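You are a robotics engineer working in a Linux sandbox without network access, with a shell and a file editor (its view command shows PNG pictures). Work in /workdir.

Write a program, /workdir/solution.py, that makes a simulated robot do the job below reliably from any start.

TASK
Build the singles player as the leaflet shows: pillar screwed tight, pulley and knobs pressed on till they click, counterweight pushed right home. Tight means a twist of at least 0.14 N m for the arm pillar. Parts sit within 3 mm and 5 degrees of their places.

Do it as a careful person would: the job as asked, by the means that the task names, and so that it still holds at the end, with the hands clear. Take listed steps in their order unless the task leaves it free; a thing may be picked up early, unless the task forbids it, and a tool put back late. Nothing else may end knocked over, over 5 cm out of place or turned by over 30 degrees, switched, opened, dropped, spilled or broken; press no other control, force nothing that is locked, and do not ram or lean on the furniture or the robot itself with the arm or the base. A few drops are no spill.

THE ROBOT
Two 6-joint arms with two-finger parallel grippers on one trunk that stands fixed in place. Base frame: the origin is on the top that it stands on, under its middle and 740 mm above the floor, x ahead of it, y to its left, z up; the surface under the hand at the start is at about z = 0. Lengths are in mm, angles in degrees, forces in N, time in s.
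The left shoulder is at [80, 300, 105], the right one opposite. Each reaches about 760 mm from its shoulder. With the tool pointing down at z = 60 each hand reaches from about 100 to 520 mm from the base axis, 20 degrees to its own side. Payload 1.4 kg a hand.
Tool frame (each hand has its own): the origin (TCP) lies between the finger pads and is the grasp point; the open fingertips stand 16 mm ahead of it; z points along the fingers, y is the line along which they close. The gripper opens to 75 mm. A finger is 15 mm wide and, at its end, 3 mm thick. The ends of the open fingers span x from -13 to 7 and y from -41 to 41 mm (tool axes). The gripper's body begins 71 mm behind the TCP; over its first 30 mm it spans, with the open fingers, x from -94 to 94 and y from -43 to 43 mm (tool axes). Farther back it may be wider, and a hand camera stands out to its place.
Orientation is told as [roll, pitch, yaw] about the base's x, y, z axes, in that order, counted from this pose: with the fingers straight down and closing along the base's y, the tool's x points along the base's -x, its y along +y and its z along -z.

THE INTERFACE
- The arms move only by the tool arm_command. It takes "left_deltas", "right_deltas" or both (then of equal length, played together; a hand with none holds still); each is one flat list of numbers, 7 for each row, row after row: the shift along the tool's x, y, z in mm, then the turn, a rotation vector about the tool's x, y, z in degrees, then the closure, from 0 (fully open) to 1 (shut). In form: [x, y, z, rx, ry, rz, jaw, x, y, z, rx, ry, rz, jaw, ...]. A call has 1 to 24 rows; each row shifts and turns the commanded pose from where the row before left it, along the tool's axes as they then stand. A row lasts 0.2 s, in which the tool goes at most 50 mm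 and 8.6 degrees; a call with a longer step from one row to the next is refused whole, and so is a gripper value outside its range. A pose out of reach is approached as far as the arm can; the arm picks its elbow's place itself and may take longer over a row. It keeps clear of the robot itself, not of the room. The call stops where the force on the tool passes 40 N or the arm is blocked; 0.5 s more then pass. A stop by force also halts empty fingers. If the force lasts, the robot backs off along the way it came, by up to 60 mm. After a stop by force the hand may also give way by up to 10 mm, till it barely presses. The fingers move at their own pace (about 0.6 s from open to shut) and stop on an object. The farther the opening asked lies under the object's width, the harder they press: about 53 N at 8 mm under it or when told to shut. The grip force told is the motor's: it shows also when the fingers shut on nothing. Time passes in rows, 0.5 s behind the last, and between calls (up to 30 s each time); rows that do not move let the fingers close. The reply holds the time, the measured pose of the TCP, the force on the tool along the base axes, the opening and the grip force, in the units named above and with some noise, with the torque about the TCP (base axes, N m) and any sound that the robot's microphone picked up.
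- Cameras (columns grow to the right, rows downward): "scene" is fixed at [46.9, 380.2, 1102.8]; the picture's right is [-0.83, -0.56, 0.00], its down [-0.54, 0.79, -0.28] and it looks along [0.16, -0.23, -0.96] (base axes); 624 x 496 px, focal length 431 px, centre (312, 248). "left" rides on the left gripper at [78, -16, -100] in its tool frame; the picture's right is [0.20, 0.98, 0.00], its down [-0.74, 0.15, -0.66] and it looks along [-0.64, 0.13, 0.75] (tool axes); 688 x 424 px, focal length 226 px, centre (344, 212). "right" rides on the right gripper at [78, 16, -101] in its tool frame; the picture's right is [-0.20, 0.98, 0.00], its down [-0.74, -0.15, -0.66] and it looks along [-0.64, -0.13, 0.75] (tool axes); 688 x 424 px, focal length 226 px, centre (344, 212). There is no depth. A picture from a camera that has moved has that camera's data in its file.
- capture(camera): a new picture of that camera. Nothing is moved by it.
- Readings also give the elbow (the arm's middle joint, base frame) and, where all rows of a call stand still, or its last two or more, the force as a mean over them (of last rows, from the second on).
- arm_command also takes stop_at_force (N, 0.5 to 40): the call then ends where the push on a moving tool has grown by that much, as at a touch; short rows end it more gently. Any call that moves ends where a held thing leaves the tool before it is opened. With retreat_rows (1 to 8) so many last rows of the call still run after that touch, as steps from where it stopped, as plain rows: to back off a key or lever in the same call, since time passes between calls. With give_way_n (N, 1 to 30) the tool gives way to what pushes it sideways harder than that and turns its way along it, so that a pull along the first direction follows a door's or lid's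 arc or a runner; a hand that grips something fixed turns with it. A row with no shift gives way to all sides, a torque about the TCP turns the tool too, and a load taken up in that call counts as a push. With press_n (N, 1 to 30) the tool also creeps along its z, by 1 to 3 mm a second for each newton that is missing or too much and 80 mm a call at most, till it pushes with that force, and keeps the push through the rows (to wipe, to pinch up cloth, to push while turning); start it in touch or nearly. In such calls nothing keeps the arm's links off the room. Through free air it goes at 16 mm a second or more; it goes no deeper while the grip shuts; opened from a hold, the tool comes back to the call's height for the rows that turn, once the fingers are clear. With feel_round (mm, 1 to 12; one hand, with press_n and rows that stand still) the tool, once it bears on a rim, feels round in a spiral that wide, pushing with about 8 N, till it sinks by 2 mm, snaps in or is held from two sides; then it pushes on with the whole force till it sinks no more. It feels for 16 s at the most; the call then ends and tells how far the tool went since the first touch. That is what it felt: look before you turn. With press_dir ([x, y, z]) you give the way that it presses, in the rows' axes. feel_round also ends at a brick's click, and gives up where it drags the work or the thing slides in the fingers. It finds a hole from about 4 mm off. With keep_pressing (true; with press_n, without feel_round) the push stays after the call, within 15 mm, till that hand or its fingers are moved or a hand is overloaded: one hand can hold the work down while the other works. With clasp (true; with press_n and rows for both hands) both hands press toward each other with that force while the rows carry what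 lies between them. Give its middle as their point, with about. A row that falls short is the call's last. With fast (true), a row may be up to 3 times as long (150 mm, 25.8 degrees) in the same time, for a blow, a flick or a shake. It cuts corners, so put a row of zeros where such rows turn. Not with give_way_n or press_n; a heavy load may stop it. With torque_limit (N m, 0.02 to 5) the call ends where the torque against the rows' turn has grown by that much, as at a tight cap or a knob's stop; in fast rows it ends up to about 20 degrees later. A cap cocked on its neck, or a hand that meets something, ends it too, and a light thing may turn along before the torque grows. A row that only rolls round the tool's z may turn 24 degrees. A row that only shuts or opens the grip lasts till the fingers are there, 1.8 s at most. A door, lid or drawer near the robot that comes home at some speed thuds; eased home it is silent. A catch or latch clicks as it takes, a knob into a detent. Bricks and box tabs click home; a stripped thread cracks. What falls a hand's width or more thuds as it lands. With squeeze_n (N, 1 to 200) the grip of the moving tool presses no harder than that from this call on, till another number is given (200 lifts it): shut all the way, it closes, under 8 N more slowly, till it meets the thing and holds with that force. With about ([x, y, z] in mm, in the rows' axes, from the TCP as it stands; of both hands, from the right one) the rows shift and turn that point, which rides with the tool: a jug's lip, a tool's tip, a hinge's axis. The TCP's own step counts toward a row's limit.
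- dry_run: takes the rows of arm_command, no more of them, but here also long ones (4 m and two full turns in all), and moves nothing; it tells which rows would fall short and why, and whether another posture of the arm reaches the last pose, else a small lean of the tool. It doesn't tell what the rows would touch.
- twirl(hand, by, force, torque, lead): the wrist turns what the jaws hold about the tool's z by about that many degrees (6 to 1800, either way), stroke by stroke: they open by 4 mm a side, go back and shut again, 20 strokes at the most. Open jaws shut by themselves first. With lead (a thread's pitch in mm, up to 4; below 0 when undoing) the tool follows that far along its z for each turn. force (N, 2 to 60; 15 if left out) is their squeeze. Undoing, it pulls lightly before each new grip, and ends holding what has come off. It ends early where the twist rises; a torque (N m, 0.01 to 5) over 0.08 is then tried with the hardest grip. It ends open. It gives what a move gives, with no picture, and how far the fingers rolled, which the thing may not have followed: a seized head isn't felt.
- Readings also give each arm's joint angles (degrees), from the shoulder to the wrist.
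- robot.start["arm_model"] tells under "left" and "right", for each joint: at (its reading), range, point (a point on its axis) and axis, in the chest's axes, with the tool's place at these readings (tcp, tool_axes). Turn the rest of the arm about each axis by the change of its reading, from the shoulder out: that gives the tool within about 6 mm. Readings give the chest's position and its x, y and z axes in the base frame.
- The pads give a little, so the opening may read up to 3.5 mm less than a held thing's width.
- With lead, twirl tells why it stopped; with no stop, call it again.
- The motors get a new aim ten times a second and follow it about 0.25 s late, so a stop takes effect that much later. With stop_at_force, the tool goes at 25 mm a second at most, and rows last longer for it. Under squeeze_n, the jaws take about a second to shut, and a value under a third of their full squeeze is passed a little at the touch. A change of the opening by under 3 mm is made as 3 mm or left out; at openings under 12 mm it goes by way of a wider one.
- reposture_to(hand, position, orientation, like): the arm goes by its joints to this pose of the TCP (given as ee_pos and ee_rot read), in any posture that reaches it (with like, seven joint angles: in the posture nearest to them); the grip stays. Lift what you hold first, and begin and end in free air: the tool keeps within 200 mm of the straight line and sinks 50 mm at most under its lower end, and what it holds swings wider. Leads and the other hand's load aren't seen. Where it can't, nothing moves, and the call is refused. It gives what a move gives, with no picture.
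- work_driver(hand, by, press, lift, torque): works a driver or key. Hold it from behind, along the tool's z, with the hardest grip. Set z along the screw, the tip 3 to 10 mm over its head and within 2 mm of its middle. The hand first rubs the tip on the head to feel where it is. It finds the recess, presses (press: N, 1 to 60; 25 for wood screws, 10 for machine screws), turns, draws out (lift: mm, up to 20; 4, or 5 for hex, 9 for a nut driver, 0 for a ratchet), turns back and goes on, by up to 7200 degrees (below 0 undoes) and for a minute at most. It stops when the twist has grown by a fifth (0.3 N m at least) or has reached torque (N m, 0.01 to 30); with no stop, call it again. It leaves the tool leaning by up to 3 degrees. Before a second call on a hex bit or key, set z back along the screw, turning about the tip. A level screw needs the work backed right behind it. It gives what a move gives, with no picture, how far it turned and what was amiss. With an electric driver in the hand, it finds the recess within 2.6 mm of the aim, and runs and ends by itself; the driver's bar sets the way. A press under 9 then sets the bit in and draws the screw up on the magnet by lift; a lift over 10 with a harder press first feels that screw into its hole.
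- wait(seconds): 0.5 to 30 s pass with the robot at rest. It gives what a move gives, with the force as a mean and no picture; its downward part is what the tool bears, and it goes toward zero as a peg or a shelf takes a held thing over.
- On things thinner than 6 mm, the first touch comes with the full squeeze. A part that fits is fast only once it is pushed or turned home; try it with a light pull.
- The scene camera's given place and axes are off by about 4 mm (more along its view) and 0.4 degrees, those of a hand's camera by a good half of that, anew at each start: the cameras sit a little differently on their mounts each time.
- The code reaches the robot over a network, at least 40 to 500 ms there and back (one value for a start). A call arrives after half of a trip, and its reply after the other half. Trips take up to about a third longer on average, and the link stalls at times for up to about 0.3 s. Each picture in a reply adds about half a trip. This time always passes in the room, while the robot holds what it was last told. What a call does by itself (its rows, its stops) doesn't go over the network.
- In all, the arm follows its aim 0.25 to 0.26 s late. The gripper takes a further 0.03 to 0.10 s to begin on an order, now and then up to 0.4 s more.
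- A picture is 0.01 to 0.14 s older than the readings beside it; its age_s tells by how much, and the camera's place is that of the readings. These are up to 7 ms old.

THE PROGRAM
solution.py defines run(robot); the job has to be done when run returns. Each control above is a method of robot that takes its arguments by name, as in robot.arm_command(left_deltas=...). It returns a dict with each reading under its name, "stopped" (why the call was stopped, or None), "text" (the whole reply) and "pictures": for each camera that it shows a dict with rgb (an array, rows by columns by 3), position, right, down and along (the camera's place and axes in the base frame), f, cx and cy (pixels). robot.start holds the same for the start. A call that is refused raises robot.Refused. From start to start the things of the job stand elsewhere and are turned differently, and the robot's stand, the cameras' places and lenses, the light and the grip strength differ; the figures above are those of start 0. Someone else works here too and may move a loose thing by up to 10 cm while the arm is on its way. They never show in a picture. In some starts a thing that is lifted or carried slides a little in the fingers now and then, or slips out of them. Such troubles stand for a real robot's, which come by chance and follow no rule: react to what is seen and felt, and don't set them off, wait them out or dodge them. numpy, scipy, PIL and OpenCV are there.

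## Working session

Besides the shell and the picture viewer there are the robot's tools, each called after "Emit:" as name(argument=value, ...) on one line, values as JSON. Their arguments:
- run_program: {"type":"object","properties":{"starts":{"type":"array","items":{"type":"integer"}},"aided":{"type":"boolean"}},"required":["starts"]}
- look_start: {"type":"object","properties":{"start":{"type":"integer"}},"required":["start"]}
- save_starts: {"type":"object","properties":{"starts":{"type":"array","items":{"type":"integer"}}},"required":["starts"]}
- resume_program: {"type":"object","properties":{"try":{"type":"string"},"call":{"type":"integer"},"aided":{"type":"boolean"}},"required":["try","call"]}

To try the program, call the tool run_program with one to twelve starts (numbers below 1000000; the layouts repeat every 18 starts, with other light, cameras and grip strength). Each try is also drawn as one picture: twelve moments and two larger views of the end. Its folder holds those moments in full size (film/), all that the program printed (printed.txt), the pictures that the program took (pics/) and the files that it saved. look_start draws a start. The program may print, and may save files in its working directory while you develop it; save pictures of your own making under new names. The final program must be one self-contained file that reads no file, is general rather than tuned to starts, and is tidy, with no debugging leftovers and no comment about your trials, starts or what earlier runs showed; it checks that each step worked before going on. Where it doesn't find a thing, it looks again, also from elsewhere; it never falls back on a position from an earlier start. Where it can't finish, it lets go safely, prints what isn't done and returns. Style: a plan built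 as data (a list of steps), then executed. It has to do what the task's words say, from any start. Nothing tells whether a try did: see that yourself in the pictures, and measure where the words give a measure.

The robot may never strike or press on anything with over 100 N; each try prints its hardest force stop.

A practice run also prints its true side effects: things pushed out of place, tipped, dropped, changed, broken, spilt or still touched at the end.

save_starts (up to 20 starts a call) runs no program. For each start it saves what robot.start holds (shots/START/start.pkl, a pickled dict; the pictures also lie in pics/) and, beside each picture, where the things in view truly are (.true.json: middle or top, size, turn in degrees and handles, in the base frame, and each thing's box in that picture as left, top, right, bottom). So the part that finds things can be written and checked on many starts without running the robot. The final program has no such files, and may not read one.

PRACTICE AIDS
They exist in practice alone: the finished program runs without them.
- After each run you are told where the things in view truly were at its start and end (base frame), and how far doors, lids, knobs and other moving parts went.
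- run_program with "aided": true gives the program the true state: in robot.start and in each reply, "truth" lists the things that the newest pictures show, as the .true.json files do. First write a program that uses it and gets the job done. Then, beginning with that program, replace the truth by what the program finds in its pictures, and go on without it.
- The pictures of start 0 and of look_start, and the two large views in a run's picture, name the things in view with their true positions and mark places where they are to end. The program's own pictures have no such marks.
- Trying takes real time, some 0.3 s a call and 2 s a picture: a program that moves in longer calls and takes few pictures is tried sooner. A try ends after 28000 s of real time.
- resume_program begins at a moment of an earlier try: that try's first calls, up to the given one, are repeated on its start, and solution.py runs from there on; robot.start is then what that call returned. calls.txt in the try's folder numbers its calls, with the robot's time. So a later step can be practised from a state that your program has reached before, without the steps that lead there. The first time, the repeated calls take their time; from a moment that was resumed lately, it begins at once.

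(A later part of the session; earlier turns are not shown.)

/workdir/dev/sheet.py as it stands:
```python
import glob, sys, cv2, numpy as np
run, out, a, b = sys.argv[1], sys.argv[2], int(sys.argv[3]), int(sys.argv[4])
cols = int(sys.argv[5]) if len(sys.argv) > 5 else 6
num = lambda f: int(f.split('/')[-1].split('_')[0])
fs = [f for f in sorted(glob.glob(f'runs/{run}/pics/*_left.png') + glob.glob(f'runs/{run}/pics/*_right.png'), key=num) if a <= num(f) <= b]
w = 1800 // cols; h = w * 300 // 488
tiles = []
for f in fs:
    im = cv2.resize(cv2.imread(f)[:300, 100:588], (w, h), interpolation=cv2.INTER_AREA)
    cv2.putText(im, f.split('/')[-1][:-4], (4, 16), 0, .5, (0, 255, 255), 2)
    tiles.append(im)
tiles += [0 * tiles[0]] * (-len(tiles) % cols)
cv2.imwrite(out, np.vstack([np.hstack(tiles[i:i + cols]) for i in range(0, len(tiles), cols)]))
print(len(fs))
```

```bash
cd /workdir && for s in 360 364 366 373 376 377; do python dev/sheet.py 051_start$s dev/s$s.png 24 999 9; done; python -c "
import cv2
print(cv2.imread('dev/s364.png').shape)"; sed -n 1840,2323p solution.py
```

```text
102
94
107
96
99
96
(1342, 1800, 3)
class Builder(Finder):
    def __init__(self, robot):
        super().__init__(robot)
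        self.in_work = None     # the step whose part is being dealt with: the present one, or one that is in its way
        self.taken = None       # the hold on the part in hand, as it was when the fingers shut
        self.held = None        # that hold as last seen
        self.fast = False       # whether the part in work is known to be tight, or to go no further
        self.last_at = None     # where that part was last
        self.misled = []        # places where it was thought to be, but could not be seen or taken
        self.shunned = []       # poses of the tool at which something went wrong

    @property
    def clicked(self):
        return self.sounds[-1:] in (['snap'], ['click'])

    @property
    def swung(self):
        """Whether the part in hand has turned in the fingers by more than the hand can safely make up for."""
        return norm(untwist(inv(self.taken.grip) @ self.held.grip)[3:]) > 25

    # Looking closely

    def inspect(self, view, part, screens=()):
        """Measures how the part sits in the fingers; it takes plain evidence to believe that it has slid or swung."""
        T = self.held.arm.tool(view.q)

        def refit(X, spread, about=T, rounds=COARSE, swell=.005):
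            return fit([view], part.solids, X, spread, about, rounds, screens, swell)

        def better(old, new, by):
            return new if new.support * min(1, 1.1 * new.count / max(old.count, 1)) > old.support + by else old

        was = T @ inv(self.held.grip)
        seen = refit(was, (2, 1, 2, .1, .1, .1), T, COARSE if self.held is self.taken else COARSE[4:], .022)
        if part is TONE_ARM:        # the fingers hold its round pivot, so they don't set its turn
            for yaw in (0, -7, 7):
                seen = better(seen, refit(was @ rz(yaw), (1.5, 1.5, 1.5, 1, 1, 4), was), .01)
            was = seen.pose
        seen = better(seen, refit(was, (8, 1.5, 8, .1, .1, .1)), .05)
        pivot = shift(*part.middle(inv(self.taken.grip)))
        starts = [seen.pose] + [T @ shift(z=slide) @ pivot @ ry(swing) @ inv(self.taken.grip @ pivot)
                                for slide in (0, 7) for swing in range(-60, 61, 20)]
        seen = better(seen, max((refit(X, (6, 1.5, 6, 2, 8, 2)) for X in starts), key=SUPPORT), .1)
        if seen.support < .25:
            raise Trouble(f'the {part.name} is not to be seen in the fingers')
        self.held = replace(self.held, grip=inv(seen.pose) @ T)
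        return seen

    def sight_seat(self, view, step, screens):
        """The step's seat as this picture tells it. What has play is no guide to it, unless it bears the seat."""
        model, screens = list(PLINTH), list(screens)
        for done in self.built:
            solids = done.part.solids
            steady = len(solids) - done.part.swinging * ((done.part, step.part) != (TONE_ARM, WEIGHT))
            model += placed(solids[:steady], done.seat)
            screens += [solid.grown(2) for solid in placed(solids[steady:], self.plinth @ done.seat)]
        about = self.plinth @ shift(*step.seat[:3, 3])
        seen = fit([view], model, self.plinth, (5, 5, 4, 1, 1, 1.5), about, screens=screens)
        if seen.support < .52:
            seen = max(seen, *(fit([view], model, shift(*way * 9) @ self.plinth, (6, 6, 4, 1, 1, 4), about, screens=screens)
                               for way in circle(1, 0, 6)), key=SUPPORT)
        if seen.support < .42:
            raise Adrift('the plinth is not where it was')
        if norm(move(seen.pose @ inv(self.plinth), about[:3, 3])[:2] - about[:2, 3]) > 3.5:
            self.plinth = levelled(seen.pose, PLINTH_TOP)
        return seen.pose @ step.seat

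    def sight_both(self, step):
        """Sees the part in hand and its seat in one picture. Gives the tool's pose that would seat it, and the seat."""
        arm, part = self.held.arm, step.part
        view = self.look(arm)
        self.inspect(view, part, placed(PLINTH, self.plinth) + self.assembly())
        seat = self.sight_seat(view, step, placed(self.load(part), arm.tool()))
        return self.aim_for(part, seat), seat

    def check(self, step, arm):
        """Looks at the part on its post or in its socket. Gives its pose and its seat's."""
        part, view = step.part, self.look(arm)
        seat = self.sight_seat(view, step, placed(part.solids, self.loose[part]))
        screens = placed(PLINTH[:1] + placed(self.assembly(), inv(self.plinth)), seat @ inv(step.seat))
        finds = []
        for short in np.arange(0, step.travel, 4):
            seen = fit([view], part.solids, seat @ shift(z=short), (.8, .8, 4, 1, 1, 3), seat @ shift(z=short),
                       screens=screens, swell=.01)
            possible = offset(part, seen.pose, seat)[2] > -5
            finds.append(Find(self.rated([view], part, seen, screens) * possible, seen.pose, seen.support))
        merit, X, _ = max(finds, key=MERIT)
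        if merit < .42:
            raise Astray(f'the {part.name} is not in its place')
        self.loose[part] = self.plinth @ step.seat @ inv(seat) @ X
        return X, seat

    # Taking and putting

    def load(self, part):
        return placed(part.solids, inv(self.held.grip))

    def aim_for(self, part, X):
        """The tool's pose that brings the held part to X, or to a pose as good."""
        arm, grip = self.held.arm, self.held.grip
        return lined_up(part, arm.tool() @ inv(grip), X) @ grip

    def proud(self, part):
        """How far the fingertips reach below the held part: it is let go that far above its seat."""
        T = self.held.arm.tool()
        return np.clip(part.lowest(T @ inv(self.held.grip)) - move(T, BLADE)[:, 2].min() + 1, 0, 4)

    def reach(self, arm, T, load=()):
        q = arm.solve(T, .5)
        if q is None:
            raise Trouble(f'the {arm.name} arm cannot reach there')
        self.park(self.other(arm))
        self.travel(arm, q, load)

    def hover(self, hold, height=HOVER):
        """Brings the open hand over a hold."""
        hold.arm.jaw = hold.opening
        self.reach(hold.arm, shift(z=height) @ hold.tool)

    def descend(self, arm, goal):
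        """Lines the open fingers up over a part and lowers them round it.

        If they are held up on the way they go no further: an arm that leans on an edge springs down as it slips off.
        """
        def above():
            return (arm.tool() - goal)[2, 3]

        arm.settle(shift(z=above()) @ goal, 2.5)
        arm.glide(shift(z=12) @ goal, 12)
        if above() < 12 + LAG:
            arm.glide(goal, 5)
        for _ in range(3):
            if 4 < above() < LAG:
                arm.nudge(shift(z=2) @ goal)
        if above() > 4:
            raise Trouble('the fingers have come down on something')

    def withdraw(self, arm, height=HOVER):
        """Lifts the hand straight up, as far as it can; at the end of its reach it draws in as it rises."""
        paths = (arm.straight(shift(z=height * share) @ arm.tool(), step=12) for share in (1, .7, .4))
        return arm.drive(next(filter(None, paths), None) or joint_path(arm, [arm.q, raised(arm, arm.q, height)], 12, 3))

    def grasp(self, part, hold):
        """Shuts the fingers on the part; if they meet something wider, such as its cradle, they try higher up."""
        arm = hold.arm
        self.descend(arm, hold.tool)
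        for lift in (0, 3, 5):
            goal = shift(z=lift) @ hold.tool
            arm.settle(goal, 1.3)
            if (arm.tool() - goal)[2, 3] > part.band[1] / 4:
                break
            miss = untwist(inv(goal) @ arm.tool())
            arm.grip(0, squeeze_n=200)
            if arm.width < hold.width - 5:
                break
            if arm.width < hold.width + 2.5:
                self.taken = self.held = replace(hold, grip=hold.grip @ shift(miss[0], 0, miss[2]))
                del self.loose[part]
                return
            arm.grip(hold.opening)
        raise Trouble(f'the {part.name} is not rightly between the fingers')

    def side_views(self, part, hold):
        """A picture with the hand turned aside, if the part lies where one picture can't tell its height and slant."""
        arm, X = hold.arm, hold.pose
        for angle in () if self.lies_low(part, X) and self.off_edge(part, X, 3) else (50, -50):
            q = arm.solve(shift(z=HOVER + 15) @ hold.tool @ rz(angle))
            if q is not None and self.room(arm, q, self.obstacles(arm, parked=True), 10) >= 10:
                with suppress(Trouble):
                    self.reach(arm, arm.tool(q))
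                    return [self.look(arm)]
        return []

    def pick(self, step, hold):
        """Takes the part up, unless a close look shows that it lies otherwise than was planned for."""
        arm, part = hold.arm, step.part
        was, views = self.loose[part], self.side_views(part, hold)
        self.hover(hold)
        self.study([*views, self.look(arm)], part)
        change = offset(part, self.loose[part], was)
        followed = change * np.repeat((1, not hold.sweep), 3)       # wide open fingers have to stay level
        hold = replace(hold, pose=was @ twist(followed) @ inv(was) @ hold.pose)
        if norm(change[:3]) > 9 or norm(change[3:]) > 11 or not Planner(self, step).fits(hold, .3):
            return False
        self.grasp(part, hold)
        if not self.withdraw(arm):
            raise Trouble(f'the {part.name} did not come up')
        self.inspect(self.look(arm), part)
        return True

    def let_go(self, part, X):
        """Opens the fingers and draws the hand back, leaving the part at X."""
        arm, width = self.held.arm, self.held.width
        self.loose[part], self.taken, self.held = X, None, None
        arm.grip(width + SLACK)
        self.withdraw(arm)

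    def put_down(self, part, hold):
        arm = hold.arm
        self.reach(arm, shift(z=HOVER) @ hold.tool, self.load(part))
        self.inspect(self.look(arm), part)
        goal = self.aim_for(part, hold.pose)
        if self.swung or not arm.straight(shift(z=6) @ goal) or arm.solve(goal) is None:
            goal = hold.tool
        arm.glide(shift(z=6) @ goal, 12)
        arm.settle(shift(z=6) @ goal, 1.5)
        arm.push(goal, -UP, 3, 3)
        arm.ease()
        X = arm.tool() @ inv(self.held.grip)
        self.let_go(part, self.laid(part, untilted(squared(part, X) if X[2, 2] < .7 else X), part.middle(X)))
        self.study([self.look(arm)], part)

    # Fitting

    def offer(self, step, aside):
        """Brings the part to just short of where it first touches. Gives the tool's goal and the way to it."""
        arm = self.held.arm
        goal, seat = self.sight_both(step)
        if self.swung:
            raise Trouble(f'the {step.part.name} has swung in the fingers')
        way, aside = -seat[:3, 2], shift(*seat[:3, :2] @ aside)
        arm.glide(shift(*-way * (step.travel + 8.5)) @ aside @ goal, 6)
        arm.creep(aside @ goal, way, step.travel + 4.5)
        return aside @ self.sight_both(step)[0], way

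    def enter(self, step, goal, way):
        """Lets the part find its post or socket under a light push. Gives how far it stays short of its seat."""
        arm = self.held.arm
        free = arm.creep(goal, way, step.travel - 2.5)
        if step.how == 'squeeze':       # turning the hand now would shake the weight off the tube's end
            if free:
                arm.creep(goal, way, step.stiff + 1.5)
            arm.push(shift(*(goal - arm.tool())[:3, 3] - way * (step.stiff - 3)) @ arm.tool(), way, 3.5)
            arm.ease()
            return (self.sight_both(step)[0] - arm.tool())[:3, 3] @ way
        short = arm.push(goal, way, 4) if free else step.travel
        if short > (step.travel + step.stiff) / 2:
            arm.ease()
            arm.send([arm.aim] * 3, press_n=8, press_dir=(way @ arm.tool()[:3, :3]).tolist(), feel_round=9)
            arm.recentre()
            short = arm.push(goal, way, 4)
        return short

    def press(self, step, goal, way):
        """Pushes the part home. Gives how far it stays short."""
        return 0. if self.clicked else self.held.arm.push(goal, way, step.force, 9 if step.how == 'click' else 2)

    def insert(self, step):
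        """Sets the part in hand, which is near its seat, on its post or into its socket and lets it go."""
        arm, part = self.held.arm, step.part
        for aside in ((0, 0), (0, 0), (0, 1.5), (0, -1.5), (1.5, 0), (-1.5, 0)):
            goal, way = self.offer(step, aside)
            short = self.enter(step, goal, way)
            entered = short < (step.travel + step.stiff + self.proud(part)) / 2 and arm.off_line(goal, way) < 7
            if entered and (step.how in ('press', 'click') or step.how == 'slip' and short > 1.5):
                short = self.press(step, goal, way)
                entered = short < (4 + self.proud(part) if step.how == 'slip' else step.travel - 4)
            arm.ease()
            if entered and arm.off_line(goal, way) < 9:
                return self.let_go(part, self.plinth @ step.seat @ shift(z=max(short, 0)))
            arm.glide(shift(*-way * (step.travel + 8 - short)) @ arm.tool(), 4, 0 * way)
        if part.blind and self.taken.pose[2, 2] < .5:       # as it lay, one end may have been taken for the other
            self.taken, self.held = (replace(hold, pose=hold.pose @ part.flip, grip=inv(part.flip) @ hold.grip)
                                     for hold in (self.taken, self.held))
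        raise Trouble(f'the {part.name} does not go on')

    def reseat(self, step):
        """Takes hold of a part that is not quite in its seat, and pushes it home or sets it on anew.

        Tells whether a second look showed that it needs neither.
        """
        part, hold = step.part, self.seating(step)
        self.hover(hold, step.travel + STANDOFF)
        X, seat = self.check(step, hold.arm)
        if self.known_fast(step) and self.sits_right(step, X, seat):
            return True
        self.grasp(part, replace(hold, pose=lined_up(part, hold.pose, X)))
        _, _, short, _, _, yaw = offset(part, X, seat)
        askew = part is TONE_ARM and abs(yaw) > 2.5       # its tube lies on the rest or beside it
        if not askew:
            short = self.press(step, self.aim_for(part, seat), -seat[:3, 2])
            hold.arm.ease()
        self.fast = short < 1 and not askew
        if askew or step.how == 'slip' and short > 2 + self.proud(part) or step.how == 'click' and not self.clicked:
            self.withdraw(hold.arm, step.travel + 8 - max(short, 0))
            self.insert(step)
        else:
            self.let_go(part, self.plinth @ step.seat @ shift(z=max(short, 0)))
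        return False

    def stroke(self, hold, seat, span, squeeze, torque, pace):
        """Grips the pillar and turns it by the span, or till the twist rises by that torque. Gives how far it got."""
        arm = hold.arm
        arc = [arm.solve(seat @ rz(-angle) @ hold.grip, .3) for angle in np.linspace(0, span, int(span / pace) + 1)]
        if any(q is None for q in arc):
            raise Trouble(f'the {arm.name} arm cannot turn there')
        arm.settle(seat @ hold.grip, 1.5)
        arm.grip(0, squeeze_n=squeeze)
        if abs(arm.width - hold.width + 1) > 4:
            raise Trouble('the pillar is not between the fingers')
        stopped = not arm.drive(arc[1:], arm.strain_for(-3 * UP, arm.q), torque_limit=torque)
        back = np.argmin(norm(np.array(arc) - arm.q))
        arm.ease()
        arm.grip(hold.width + 8, squeeze_n=200)
        arm.drive(arc[back::-1][::int(8 / pace)] + arc[:1])
        return back * span / (len(arc) - 1), stopped

    def screw(self, step):
        """Runs the pillar down with a light grip, tightens it with a firm one, and tries whether it is tight."""
        stroke = Planner(self, step).strokes()
        hold, span, turned, self.fast = stroke[0], 10 * (len(stroke) - 1), 0, False
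        self.hover(hold, 24)
        seat = shift(z=3) @ self.check(step, hold.arm)[1]
        self.descend(hold.arm, seat @ hold.grip)
        while not self.fast and turned < 2 * THREAD:
            angle, stopped = self.stroke(hold, seat, span, 15, .1, 8)
            turned += max(angle, 30)
            if stopped or turned > THREAD + 60:
                turned += self.stroke(hold, seat, min(span, 45), 200, .3, 2.5)[0]
                angle, stopped = self.stroke(hold, seat, min(span, 25), 200, .17, 2.5)
                self.fast = stopped and angle < 15
        hold.arm.grip(hold.width + SLACK)
        self.withdraw(hold.arm)

    def squeeze(self, step):
        """Pushes the weight home between the fingers, the other one bearing on the tone arm's pivot."""
        part = step.part
        planned = np.clip(offset(part, self.loose[part], self.plinth @ step.seat)[2], 0, step.travel - 2)
        hold = Planner(self, step, self.shunned).pinch(planned)
        arm = hold.arm
        self.hover(hold, 30)
        X, seat = self.check(step, arm)
        short, home = offset(part, X, seat)[2], PIVOT_TO_WEIGHT + WEIGHT_LENGTH

        def astride(gap):
            return seat @ shift(z=(gap + planned) / 2) @ hold.grip

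        self.descend(arm, astride(short))
        arm.settle(astride(short), 1.3)
        for gap in np.linspace(short, 0, 5)[1:]:
            arm.jaw = home + gap - 2
            arm.glide(astride(gap), 3, np.zeros(3))
        arm.grip(0, squeeze_n=45)
        self.fast = abs(arm.width - home + 1.5) < 2.5
        arm.grip(home + SLACK, squeeze_n=200)
        self.withdraw(arm)

    # The course of a step

    def seating(self, step):
        planner = Planner(self, step, self.shunned)
        return planner.match(planner.seatings())[0]

    def on_post(self, step, X):
        miss = offset(step.part, X, self.plinth @ step.seat)
        return norm(miss[:2]) < 5 and -4 < miss[2] < step.travel + 1 and norm(miss[3:5]) < 8

    def known_fast(self, step):
        return self.clicked if step.how == 'click' else self.fast

    def sits_right(self, step, X, seat):
        _, _, short, _, _, yaw = offset(step.part, X, seat)
        return abs(yaw) < 3.5 and (short < 3 if self.known_fast(step) else short < 2 and step.how in ('slip', 'press'))

    def bring(self, step):
        """Carries the part to its seat, or to where it can be taken in a way that suits the seat, or makes room for it."""
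        planner = Planner(self, step, self.shunned)
        step, take, put, final = planner.next_carry() or planner.clearing()
        self.turn_to(step)
        if not self.pick(step, take):
            return
        self.fast = False
        if final:
            self.reach(put.arm, put.pose @ shift(z=step.travel + STANDOFF) @ put.grip, self.load(step.part))
            self.insert(step)
        else:
            self.put_down(step.part, put)

    def finish(self, step):
        """Checks the part in its seat and does what it still needs. Tells whether it needed nothing."""
        place = step.part.middle(self.plinth @ step.seat)
        arm = min(self.arms, key=lambda arm: norm(arm.tool()[:3, 3] - place))
        if norm(arm.tool()[:3, 3] - place) > 110:
            hold = self.seating(step)
            arm = hold.arm
            self.hover(hold, max(HOVER, step.travel + STANDOFF))
        remedy = {'screw': self.screw, 'squeeze': self.squeeze}.get(step.how, self.reseat)
        return self.sits_right(step, *self.check(step, arm)) or bool(remedy(step))

    def recover(self, step, trouble):
        """Gets the hands free again after trouble; a part that is still held goes back to where it was."""
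        part = step.part
        arm = max(self.arms, key=lambda arm: abs(arm.q - PARKED).max())
        lying = part in self.loose and not self.on_post(step, self.loose[part])
        if not isinstance(trouble, Astray):
            self.shunned.append(arm.tool())
        elif lying:
            self.misled.append(self.last_at)
        if isinstance(trouble, Astray) or lying and len(self.shunned) > 1:
            self.loose.pop(part, None)
        if self.held and abs(arm.width - self.held.width) > 7:
            self.last_at, self.taken, self.held = arm.tool()[:3, 3], None, None
            if norm(self.last_at - (self.plinth @ step.seat)[:3, 3]) < 70:
                self.loose[part] = self.plinth @ step.seat
        if not self.held:
            arm.grip(max(arm.width + SLACK * SNUG, arm.jaw), squeeze_n=200)
        if arm.tool()[2, 3] < 140 and not self.withdraw(arm) and arm.stopped:
            raise Trouble(f'the {arm.name} arm was stopped as it drew back')
        if isinstance(trouble, Adrift):
            self.refind_plinth()
        if self.held:
            self.put_down(part, Planner(self, step).way_out(self.taken))

    def turn_to(self, step):
        """Turns to the step's part, and looks for it if its place is not known."""
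        self.in_work, part = step, step.part
        if part not in self.loose:
            mirages = [a for a, b in itertools.combinations(self.misled, 2) if norm(a - b) < 40]
            self.seek([part], None if mirages else self.last_at, mirages=mirages)
        if part not in self.loose:
            self.loose = {}
            self.seek([other for other in PARTS if all(other is not done.part for done in self.built)])
        if part not in self.loose:
            raise Astray(f'the {part.name} is nowhere to be seen')
        self.last_at = part.middle(self.loose[part])

    def advance(self, step):
        """Does the next thing that the step needs. Tells whether the step is done."""
        self.turn_to(self.in_work)
        self.turn_to(step)
        if self.on_post(step, self.loose[step.part]):
            return self.finish(step)
        self.bring(step)
        return False

    def carry_out(self, step):
        """Works at a step till it is done; it gives up after too much trouble, or the same trouble too often."""
        troubles, pending = [], None
        self.in_work, self.fast, self.last_at, self.misled, self.shunned = step, False, None, [], []
        self.sounds.clear()
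        for _ in range(32):
            try:
                if pending:
                    self.recover(self.in_work, pending)
                    if troubles.count(str(pending)) > 5:
                        break
                pending = None
                if self.advance(step):
                    del self.loose[step.part]
                    self.built.append(step)
                    return
            except Trouble as trouble:
                troubles, pending = [*troubles, str(trouble)], trouble
        raise Trouble(troubles[-1] if troubles else f'the {step.part.name} does not seat')

    def prepare(self):
        self.get_bearings()
        self.calibrate()
        self.seek(PARTS, known=self.views)

    def clear_hands(self):
        """Sets down what may still be held, and draws both arms back."""
        if self.held:
            arm = self.held.arm
            with suppress(Trouble):
                arm.push(shift(z=-arm.tool()[2, 3]) @ arm.tool(), -UP, 3)
            arm.grip(self.held.opening)
            self.withdraw(arm)
        for arm in self.arms:
            with suppress(Trouble):
                self.park(arm)


def run(robot):
    builder = Builder(robot)
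    try:
        builder.prepare()
        for step in PLAN:
            builder.carry_out(step)
    except (Trouble, robot.Refused) as trouble:
        left = ', '.join(step.part.name for step in PLAN if step not in builder.built)
        print(f'Stopped, as {trouble}. Not fitted: {left}.')
    if builder.leaflet is not None:
        builder.clear_hands()
```

View /workdir/dev/s364.png

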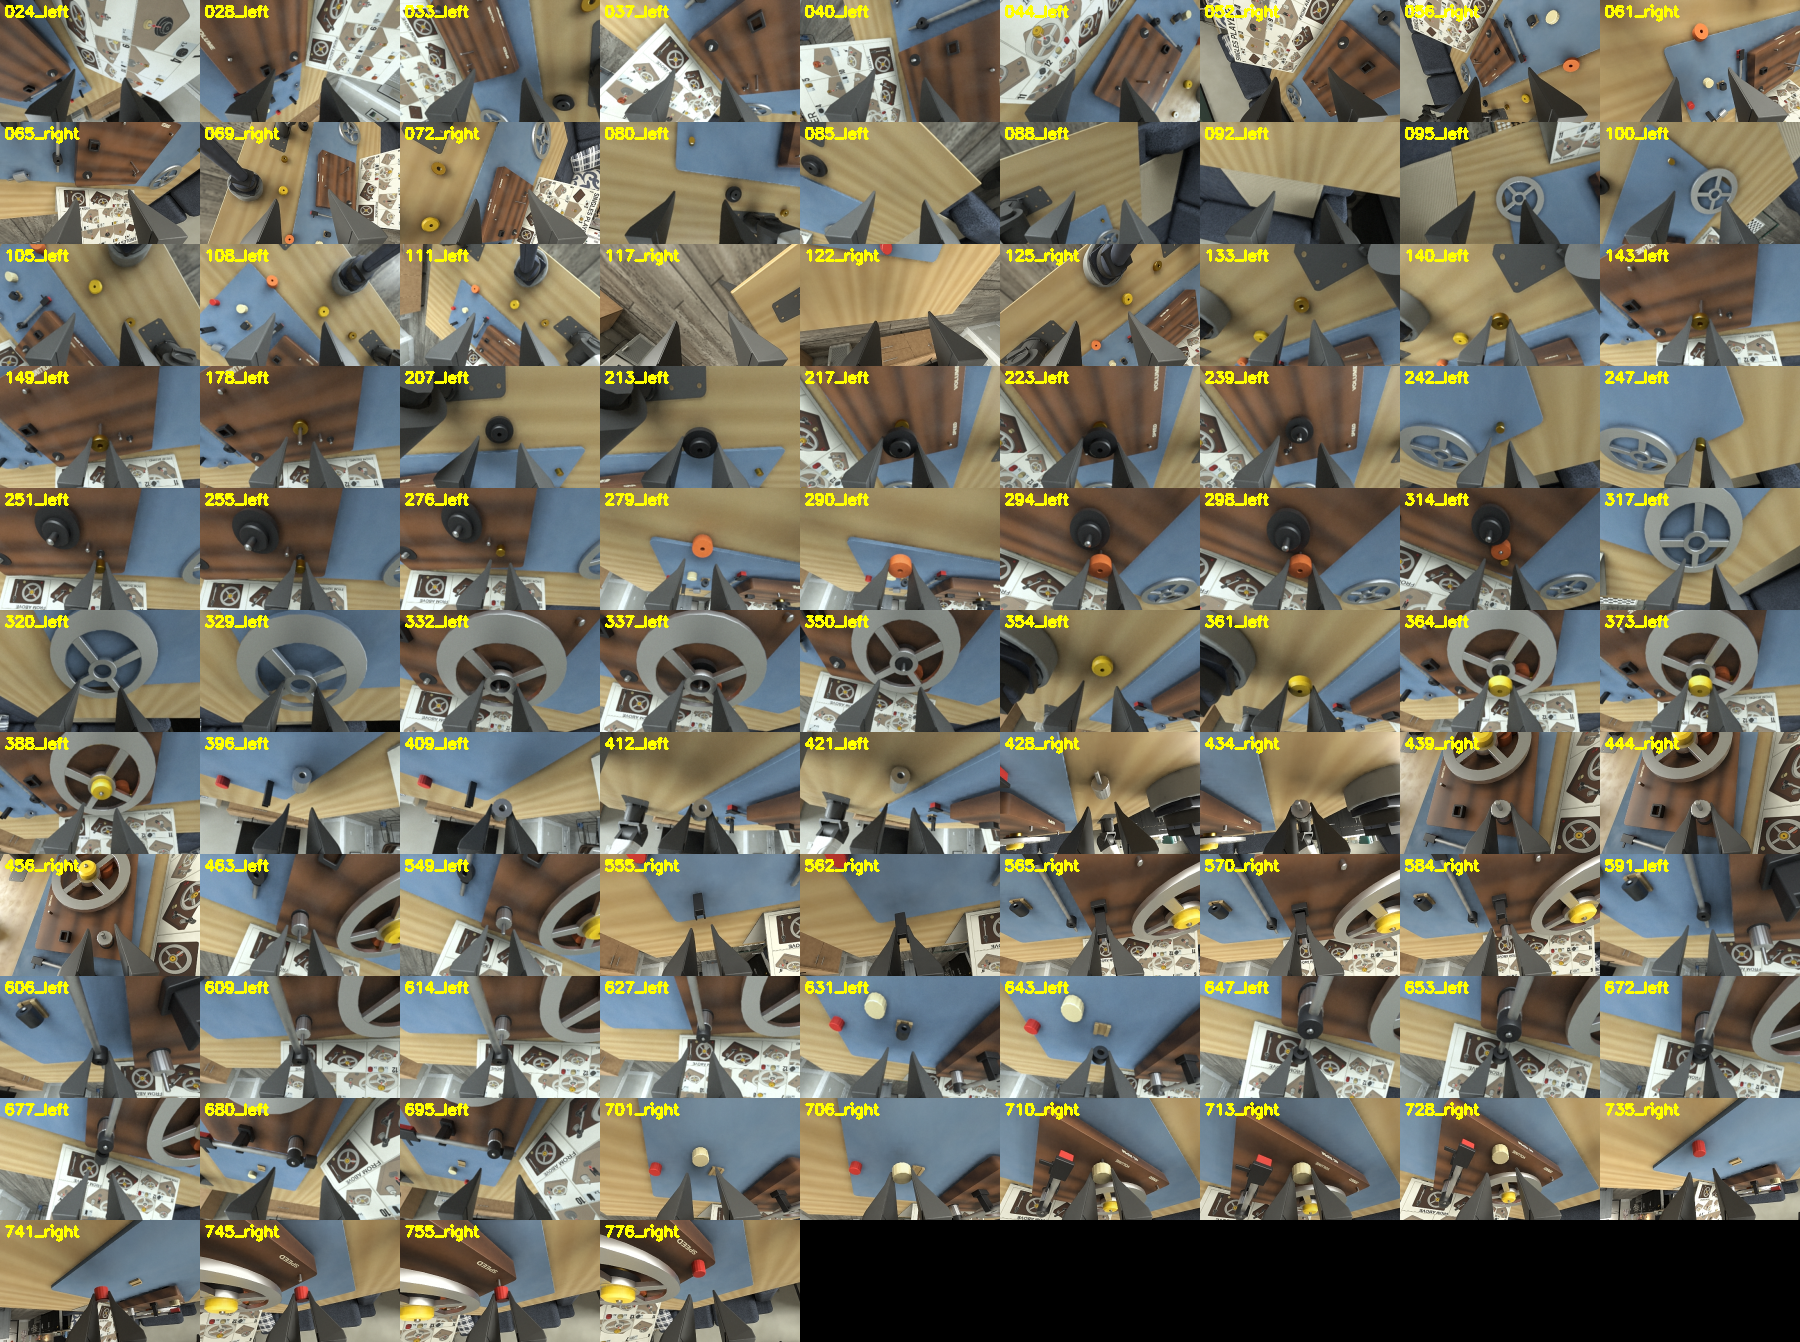

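View /workdir/dev/s366.png

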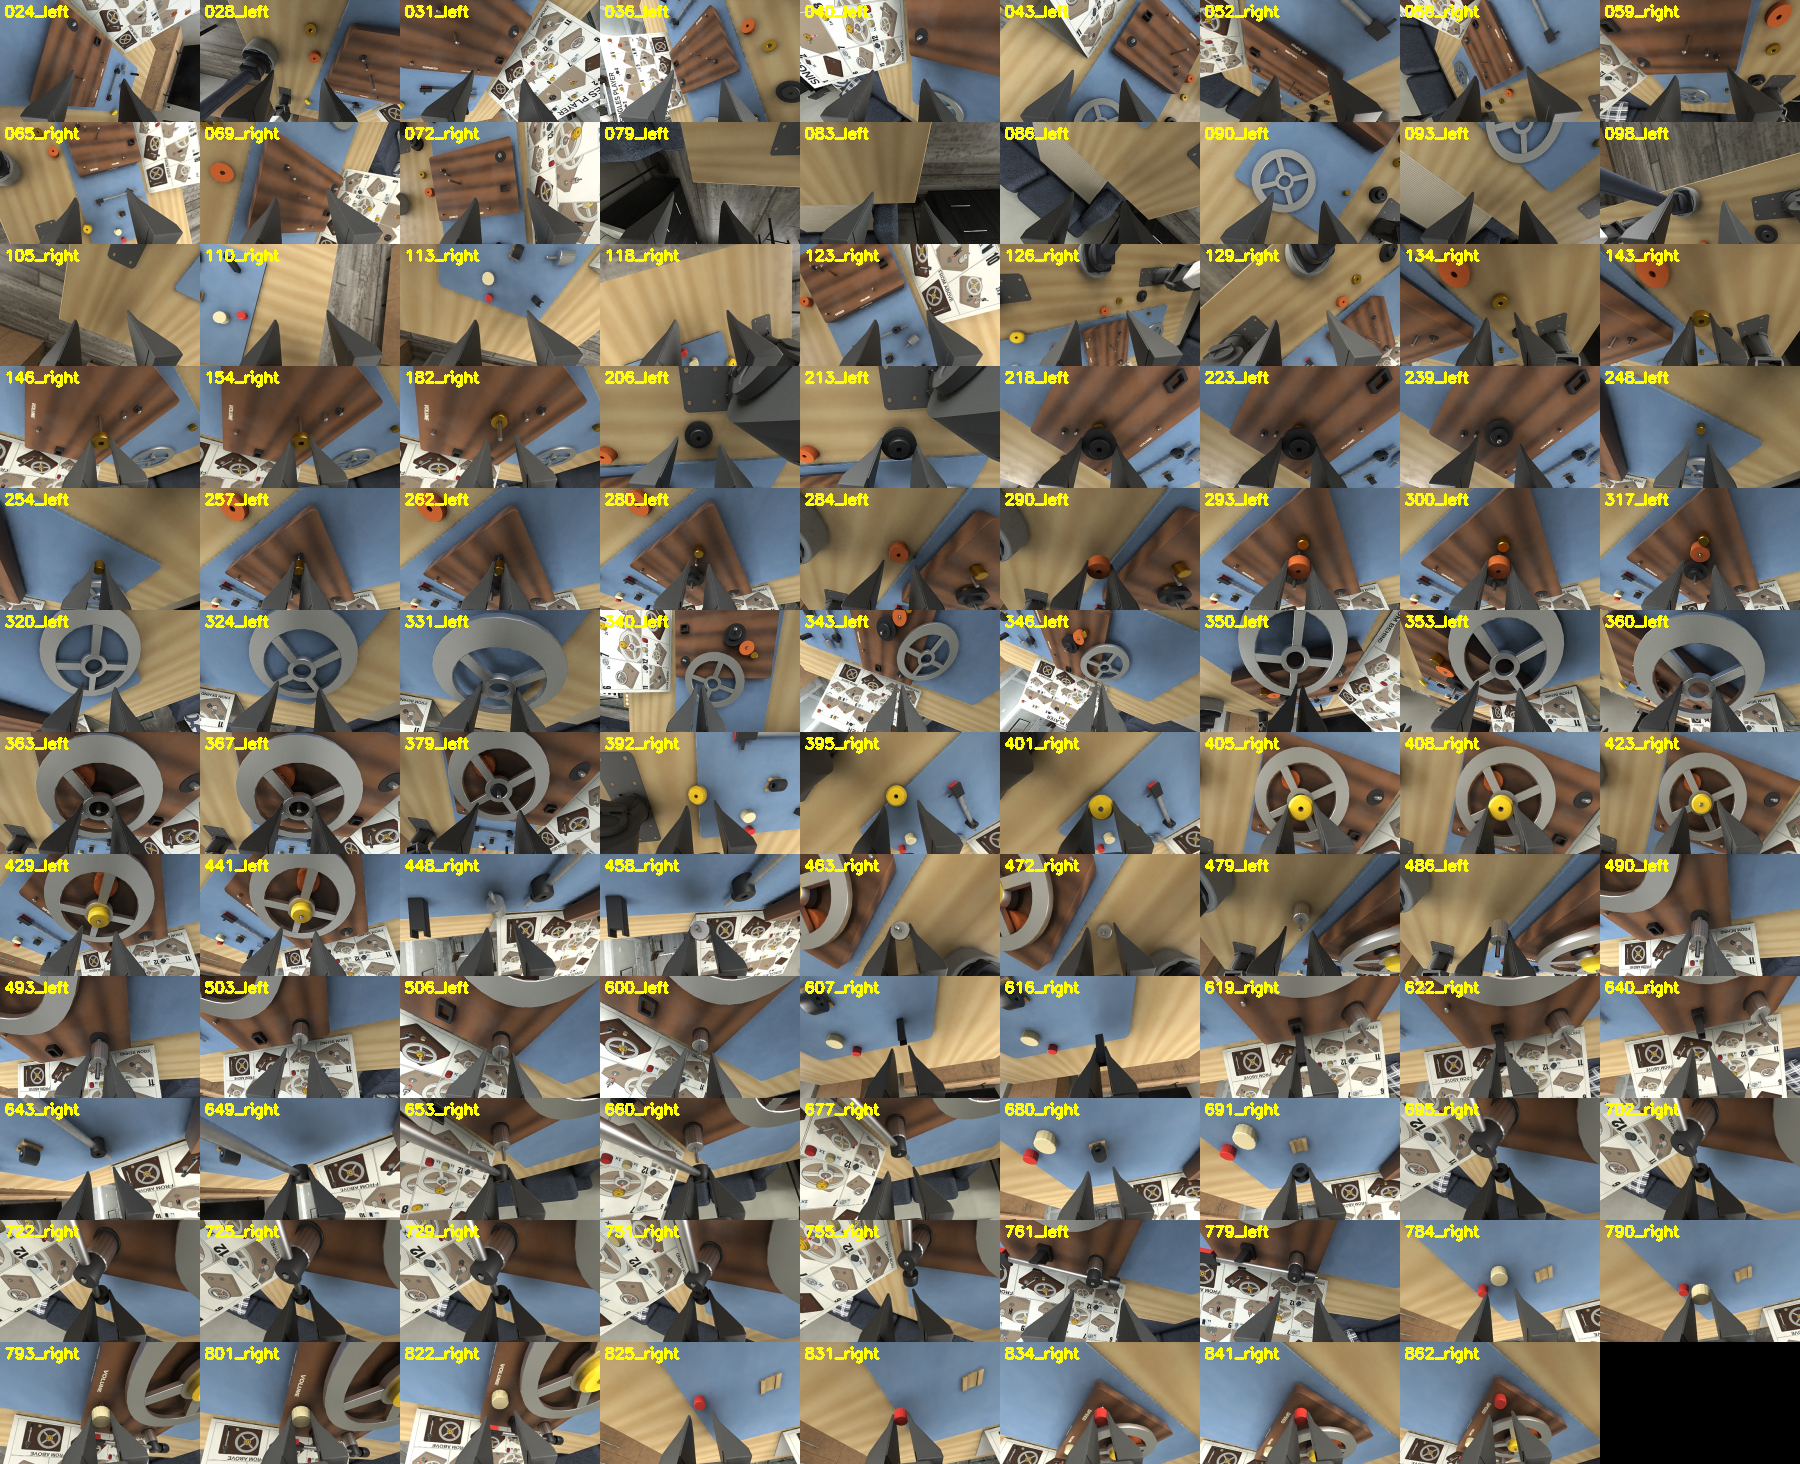

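View /workdir/dev/s373.png

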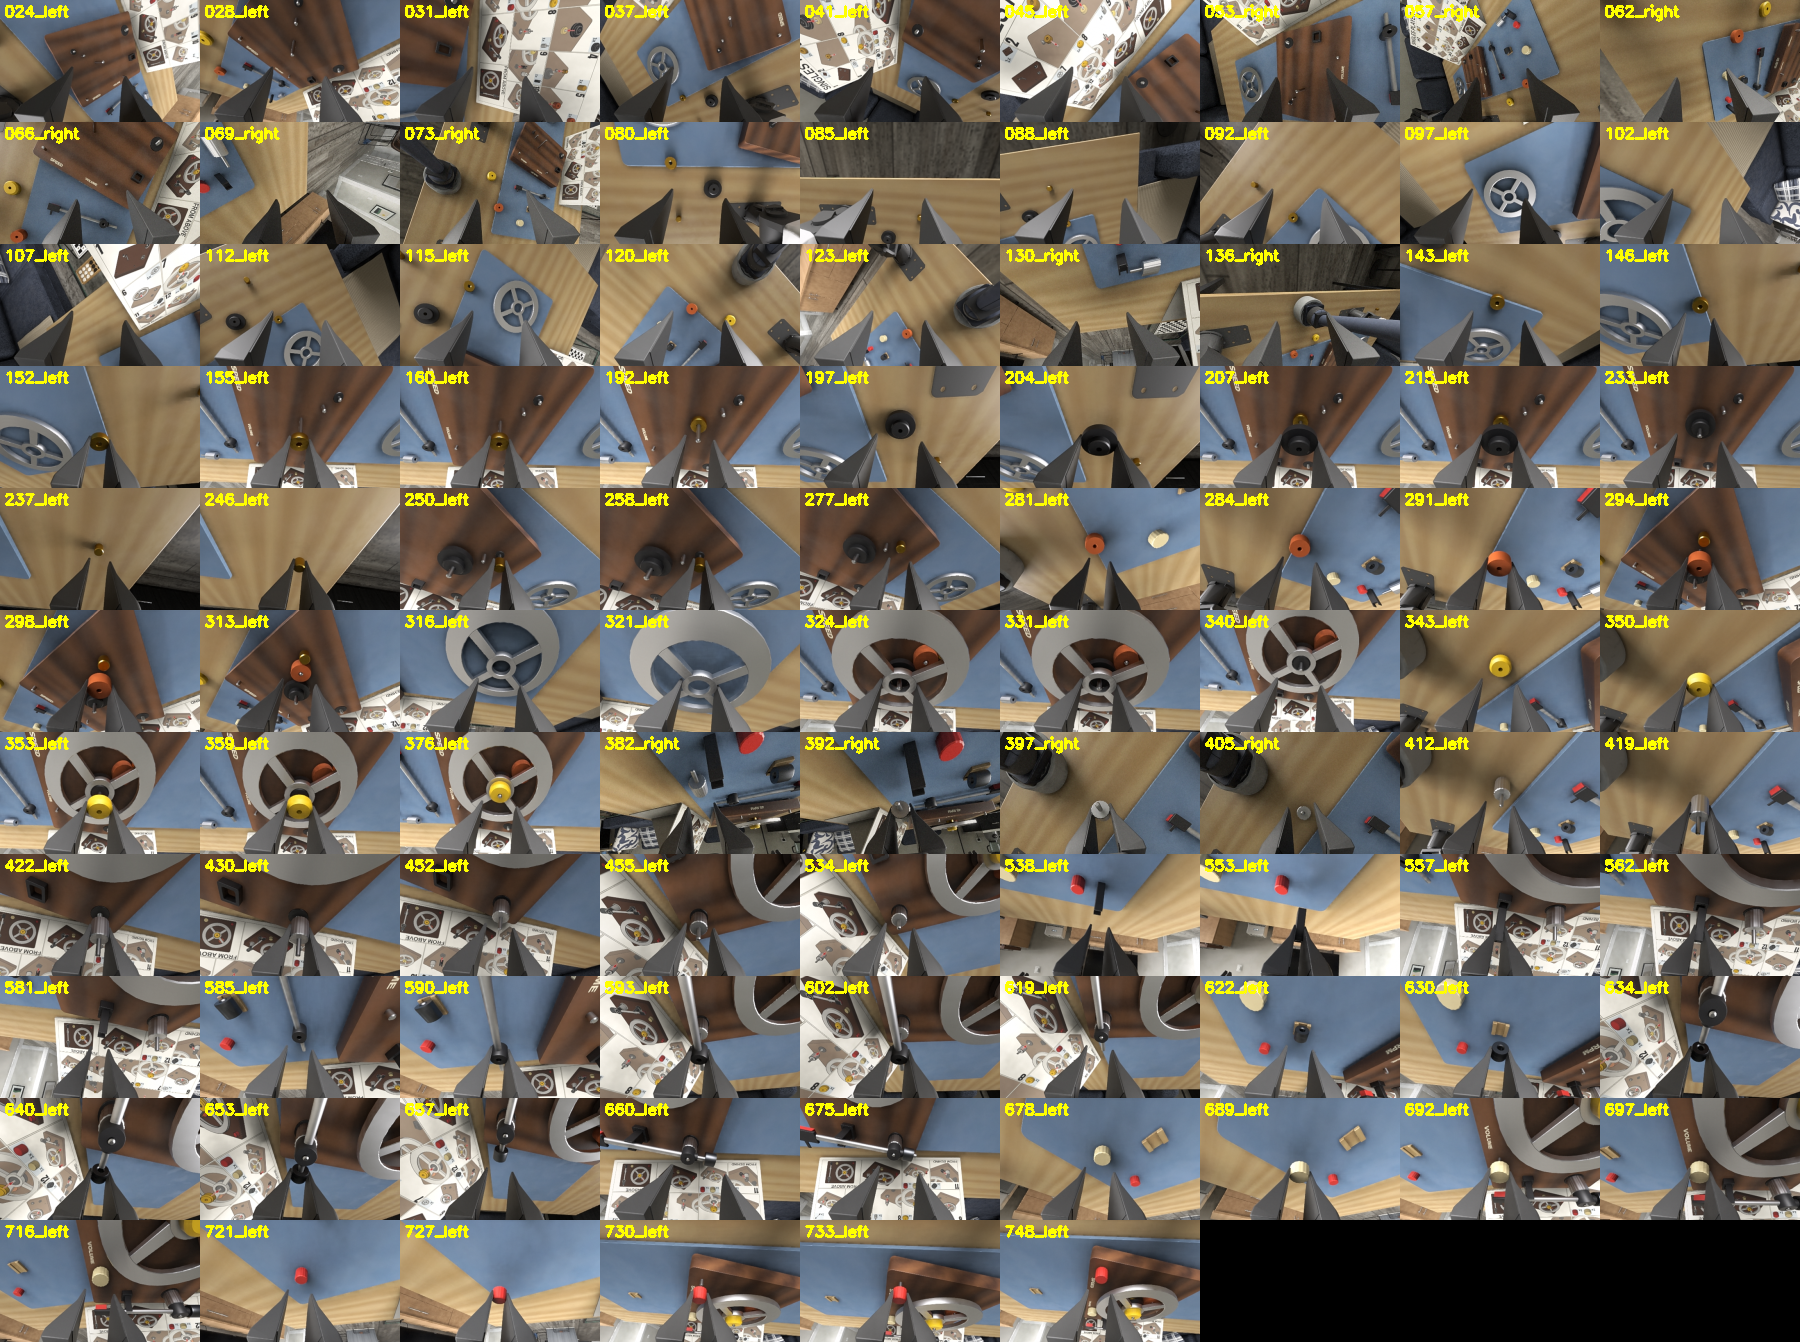

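```bash
cd /workdir && sed -n 300,345p runs/051_start366/calls.txt | cut -c1-200; ls runs/051_start366/pics | grep -E "^3[2-6]" | grep png | tr '\n' ' '; python - <<'EOF'
import cv2, glob, numpy as np
fs=[f for f in sorted(glob.glob('/workdir/runs/051_start366/pics/3*.png')) if 331<=int(f.split('/')[-1][:3])<=360][:6]
t=[]
for f in fs:
    im=cv2.resize(cv2.imread(f),(600,370)); cv2.putText(im,f.split('/')[-1],(4,18),0,.6,(0,255,255),2); t.append(im)
cv2.imwrite('/workdir/dev/p366.png',np.vstack([np.hstack(t[:3]),np.hstack(t[3:6])]))
EOF
```

```text
300 458.0 s arm_command
301 459.9 s arm_command
302 460.1 s capture
303 460.6 s dry_run
304 464.9 s arm_command
305 465.1 s capture
306 465.5 s dry_run
307 467.8 s arm_command
308 468.1 s capture
309 469.9 s dry_run
310 475.4 s arm_command
311 476.3 s arm_command
312 476.5 s capture
313 476.9 s dry_run
314 479.7 s arm_command
315 479.9 s capture
316 482.2 s arm_command
317 483.7 s arm_command
318 484.6 s arm_command
319 486.3 s arm_command
320 488.0 s arm_command
321 488.2 s capture
322 489.7 s dry_run
323 493.0 s arm_command
324 493.2 s capture
325 495.9 s arm_command
326 496.9 s arm_command
327 497.8 s arm_command
328 498.0 s capture
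329 500.3 s arm_command
330 501.2 s arm_command
331 502.1 s arm_command
332 503.1 s arm_command
333 504.4 s arm_command
334 505.9 s arm_command
335 507.2 s arm_command
336 508.4 s arm_command
337 509.7 s arm_command
338 511.4 s arm_command
339 511.6 s capture
340 512.7 s dry_run
341 518.2 s arm_command
342 519.8 s arm_command
343 520.0 s dry_run
344 520.2 s dry_run
345 520.4 s dry_run
320_left.png 324_left.png 331_left.png 340_left.png 343_left.png 346_left.png 350_left.png 353_left.png 360_left.png 363_left.png 367_left.png 
```

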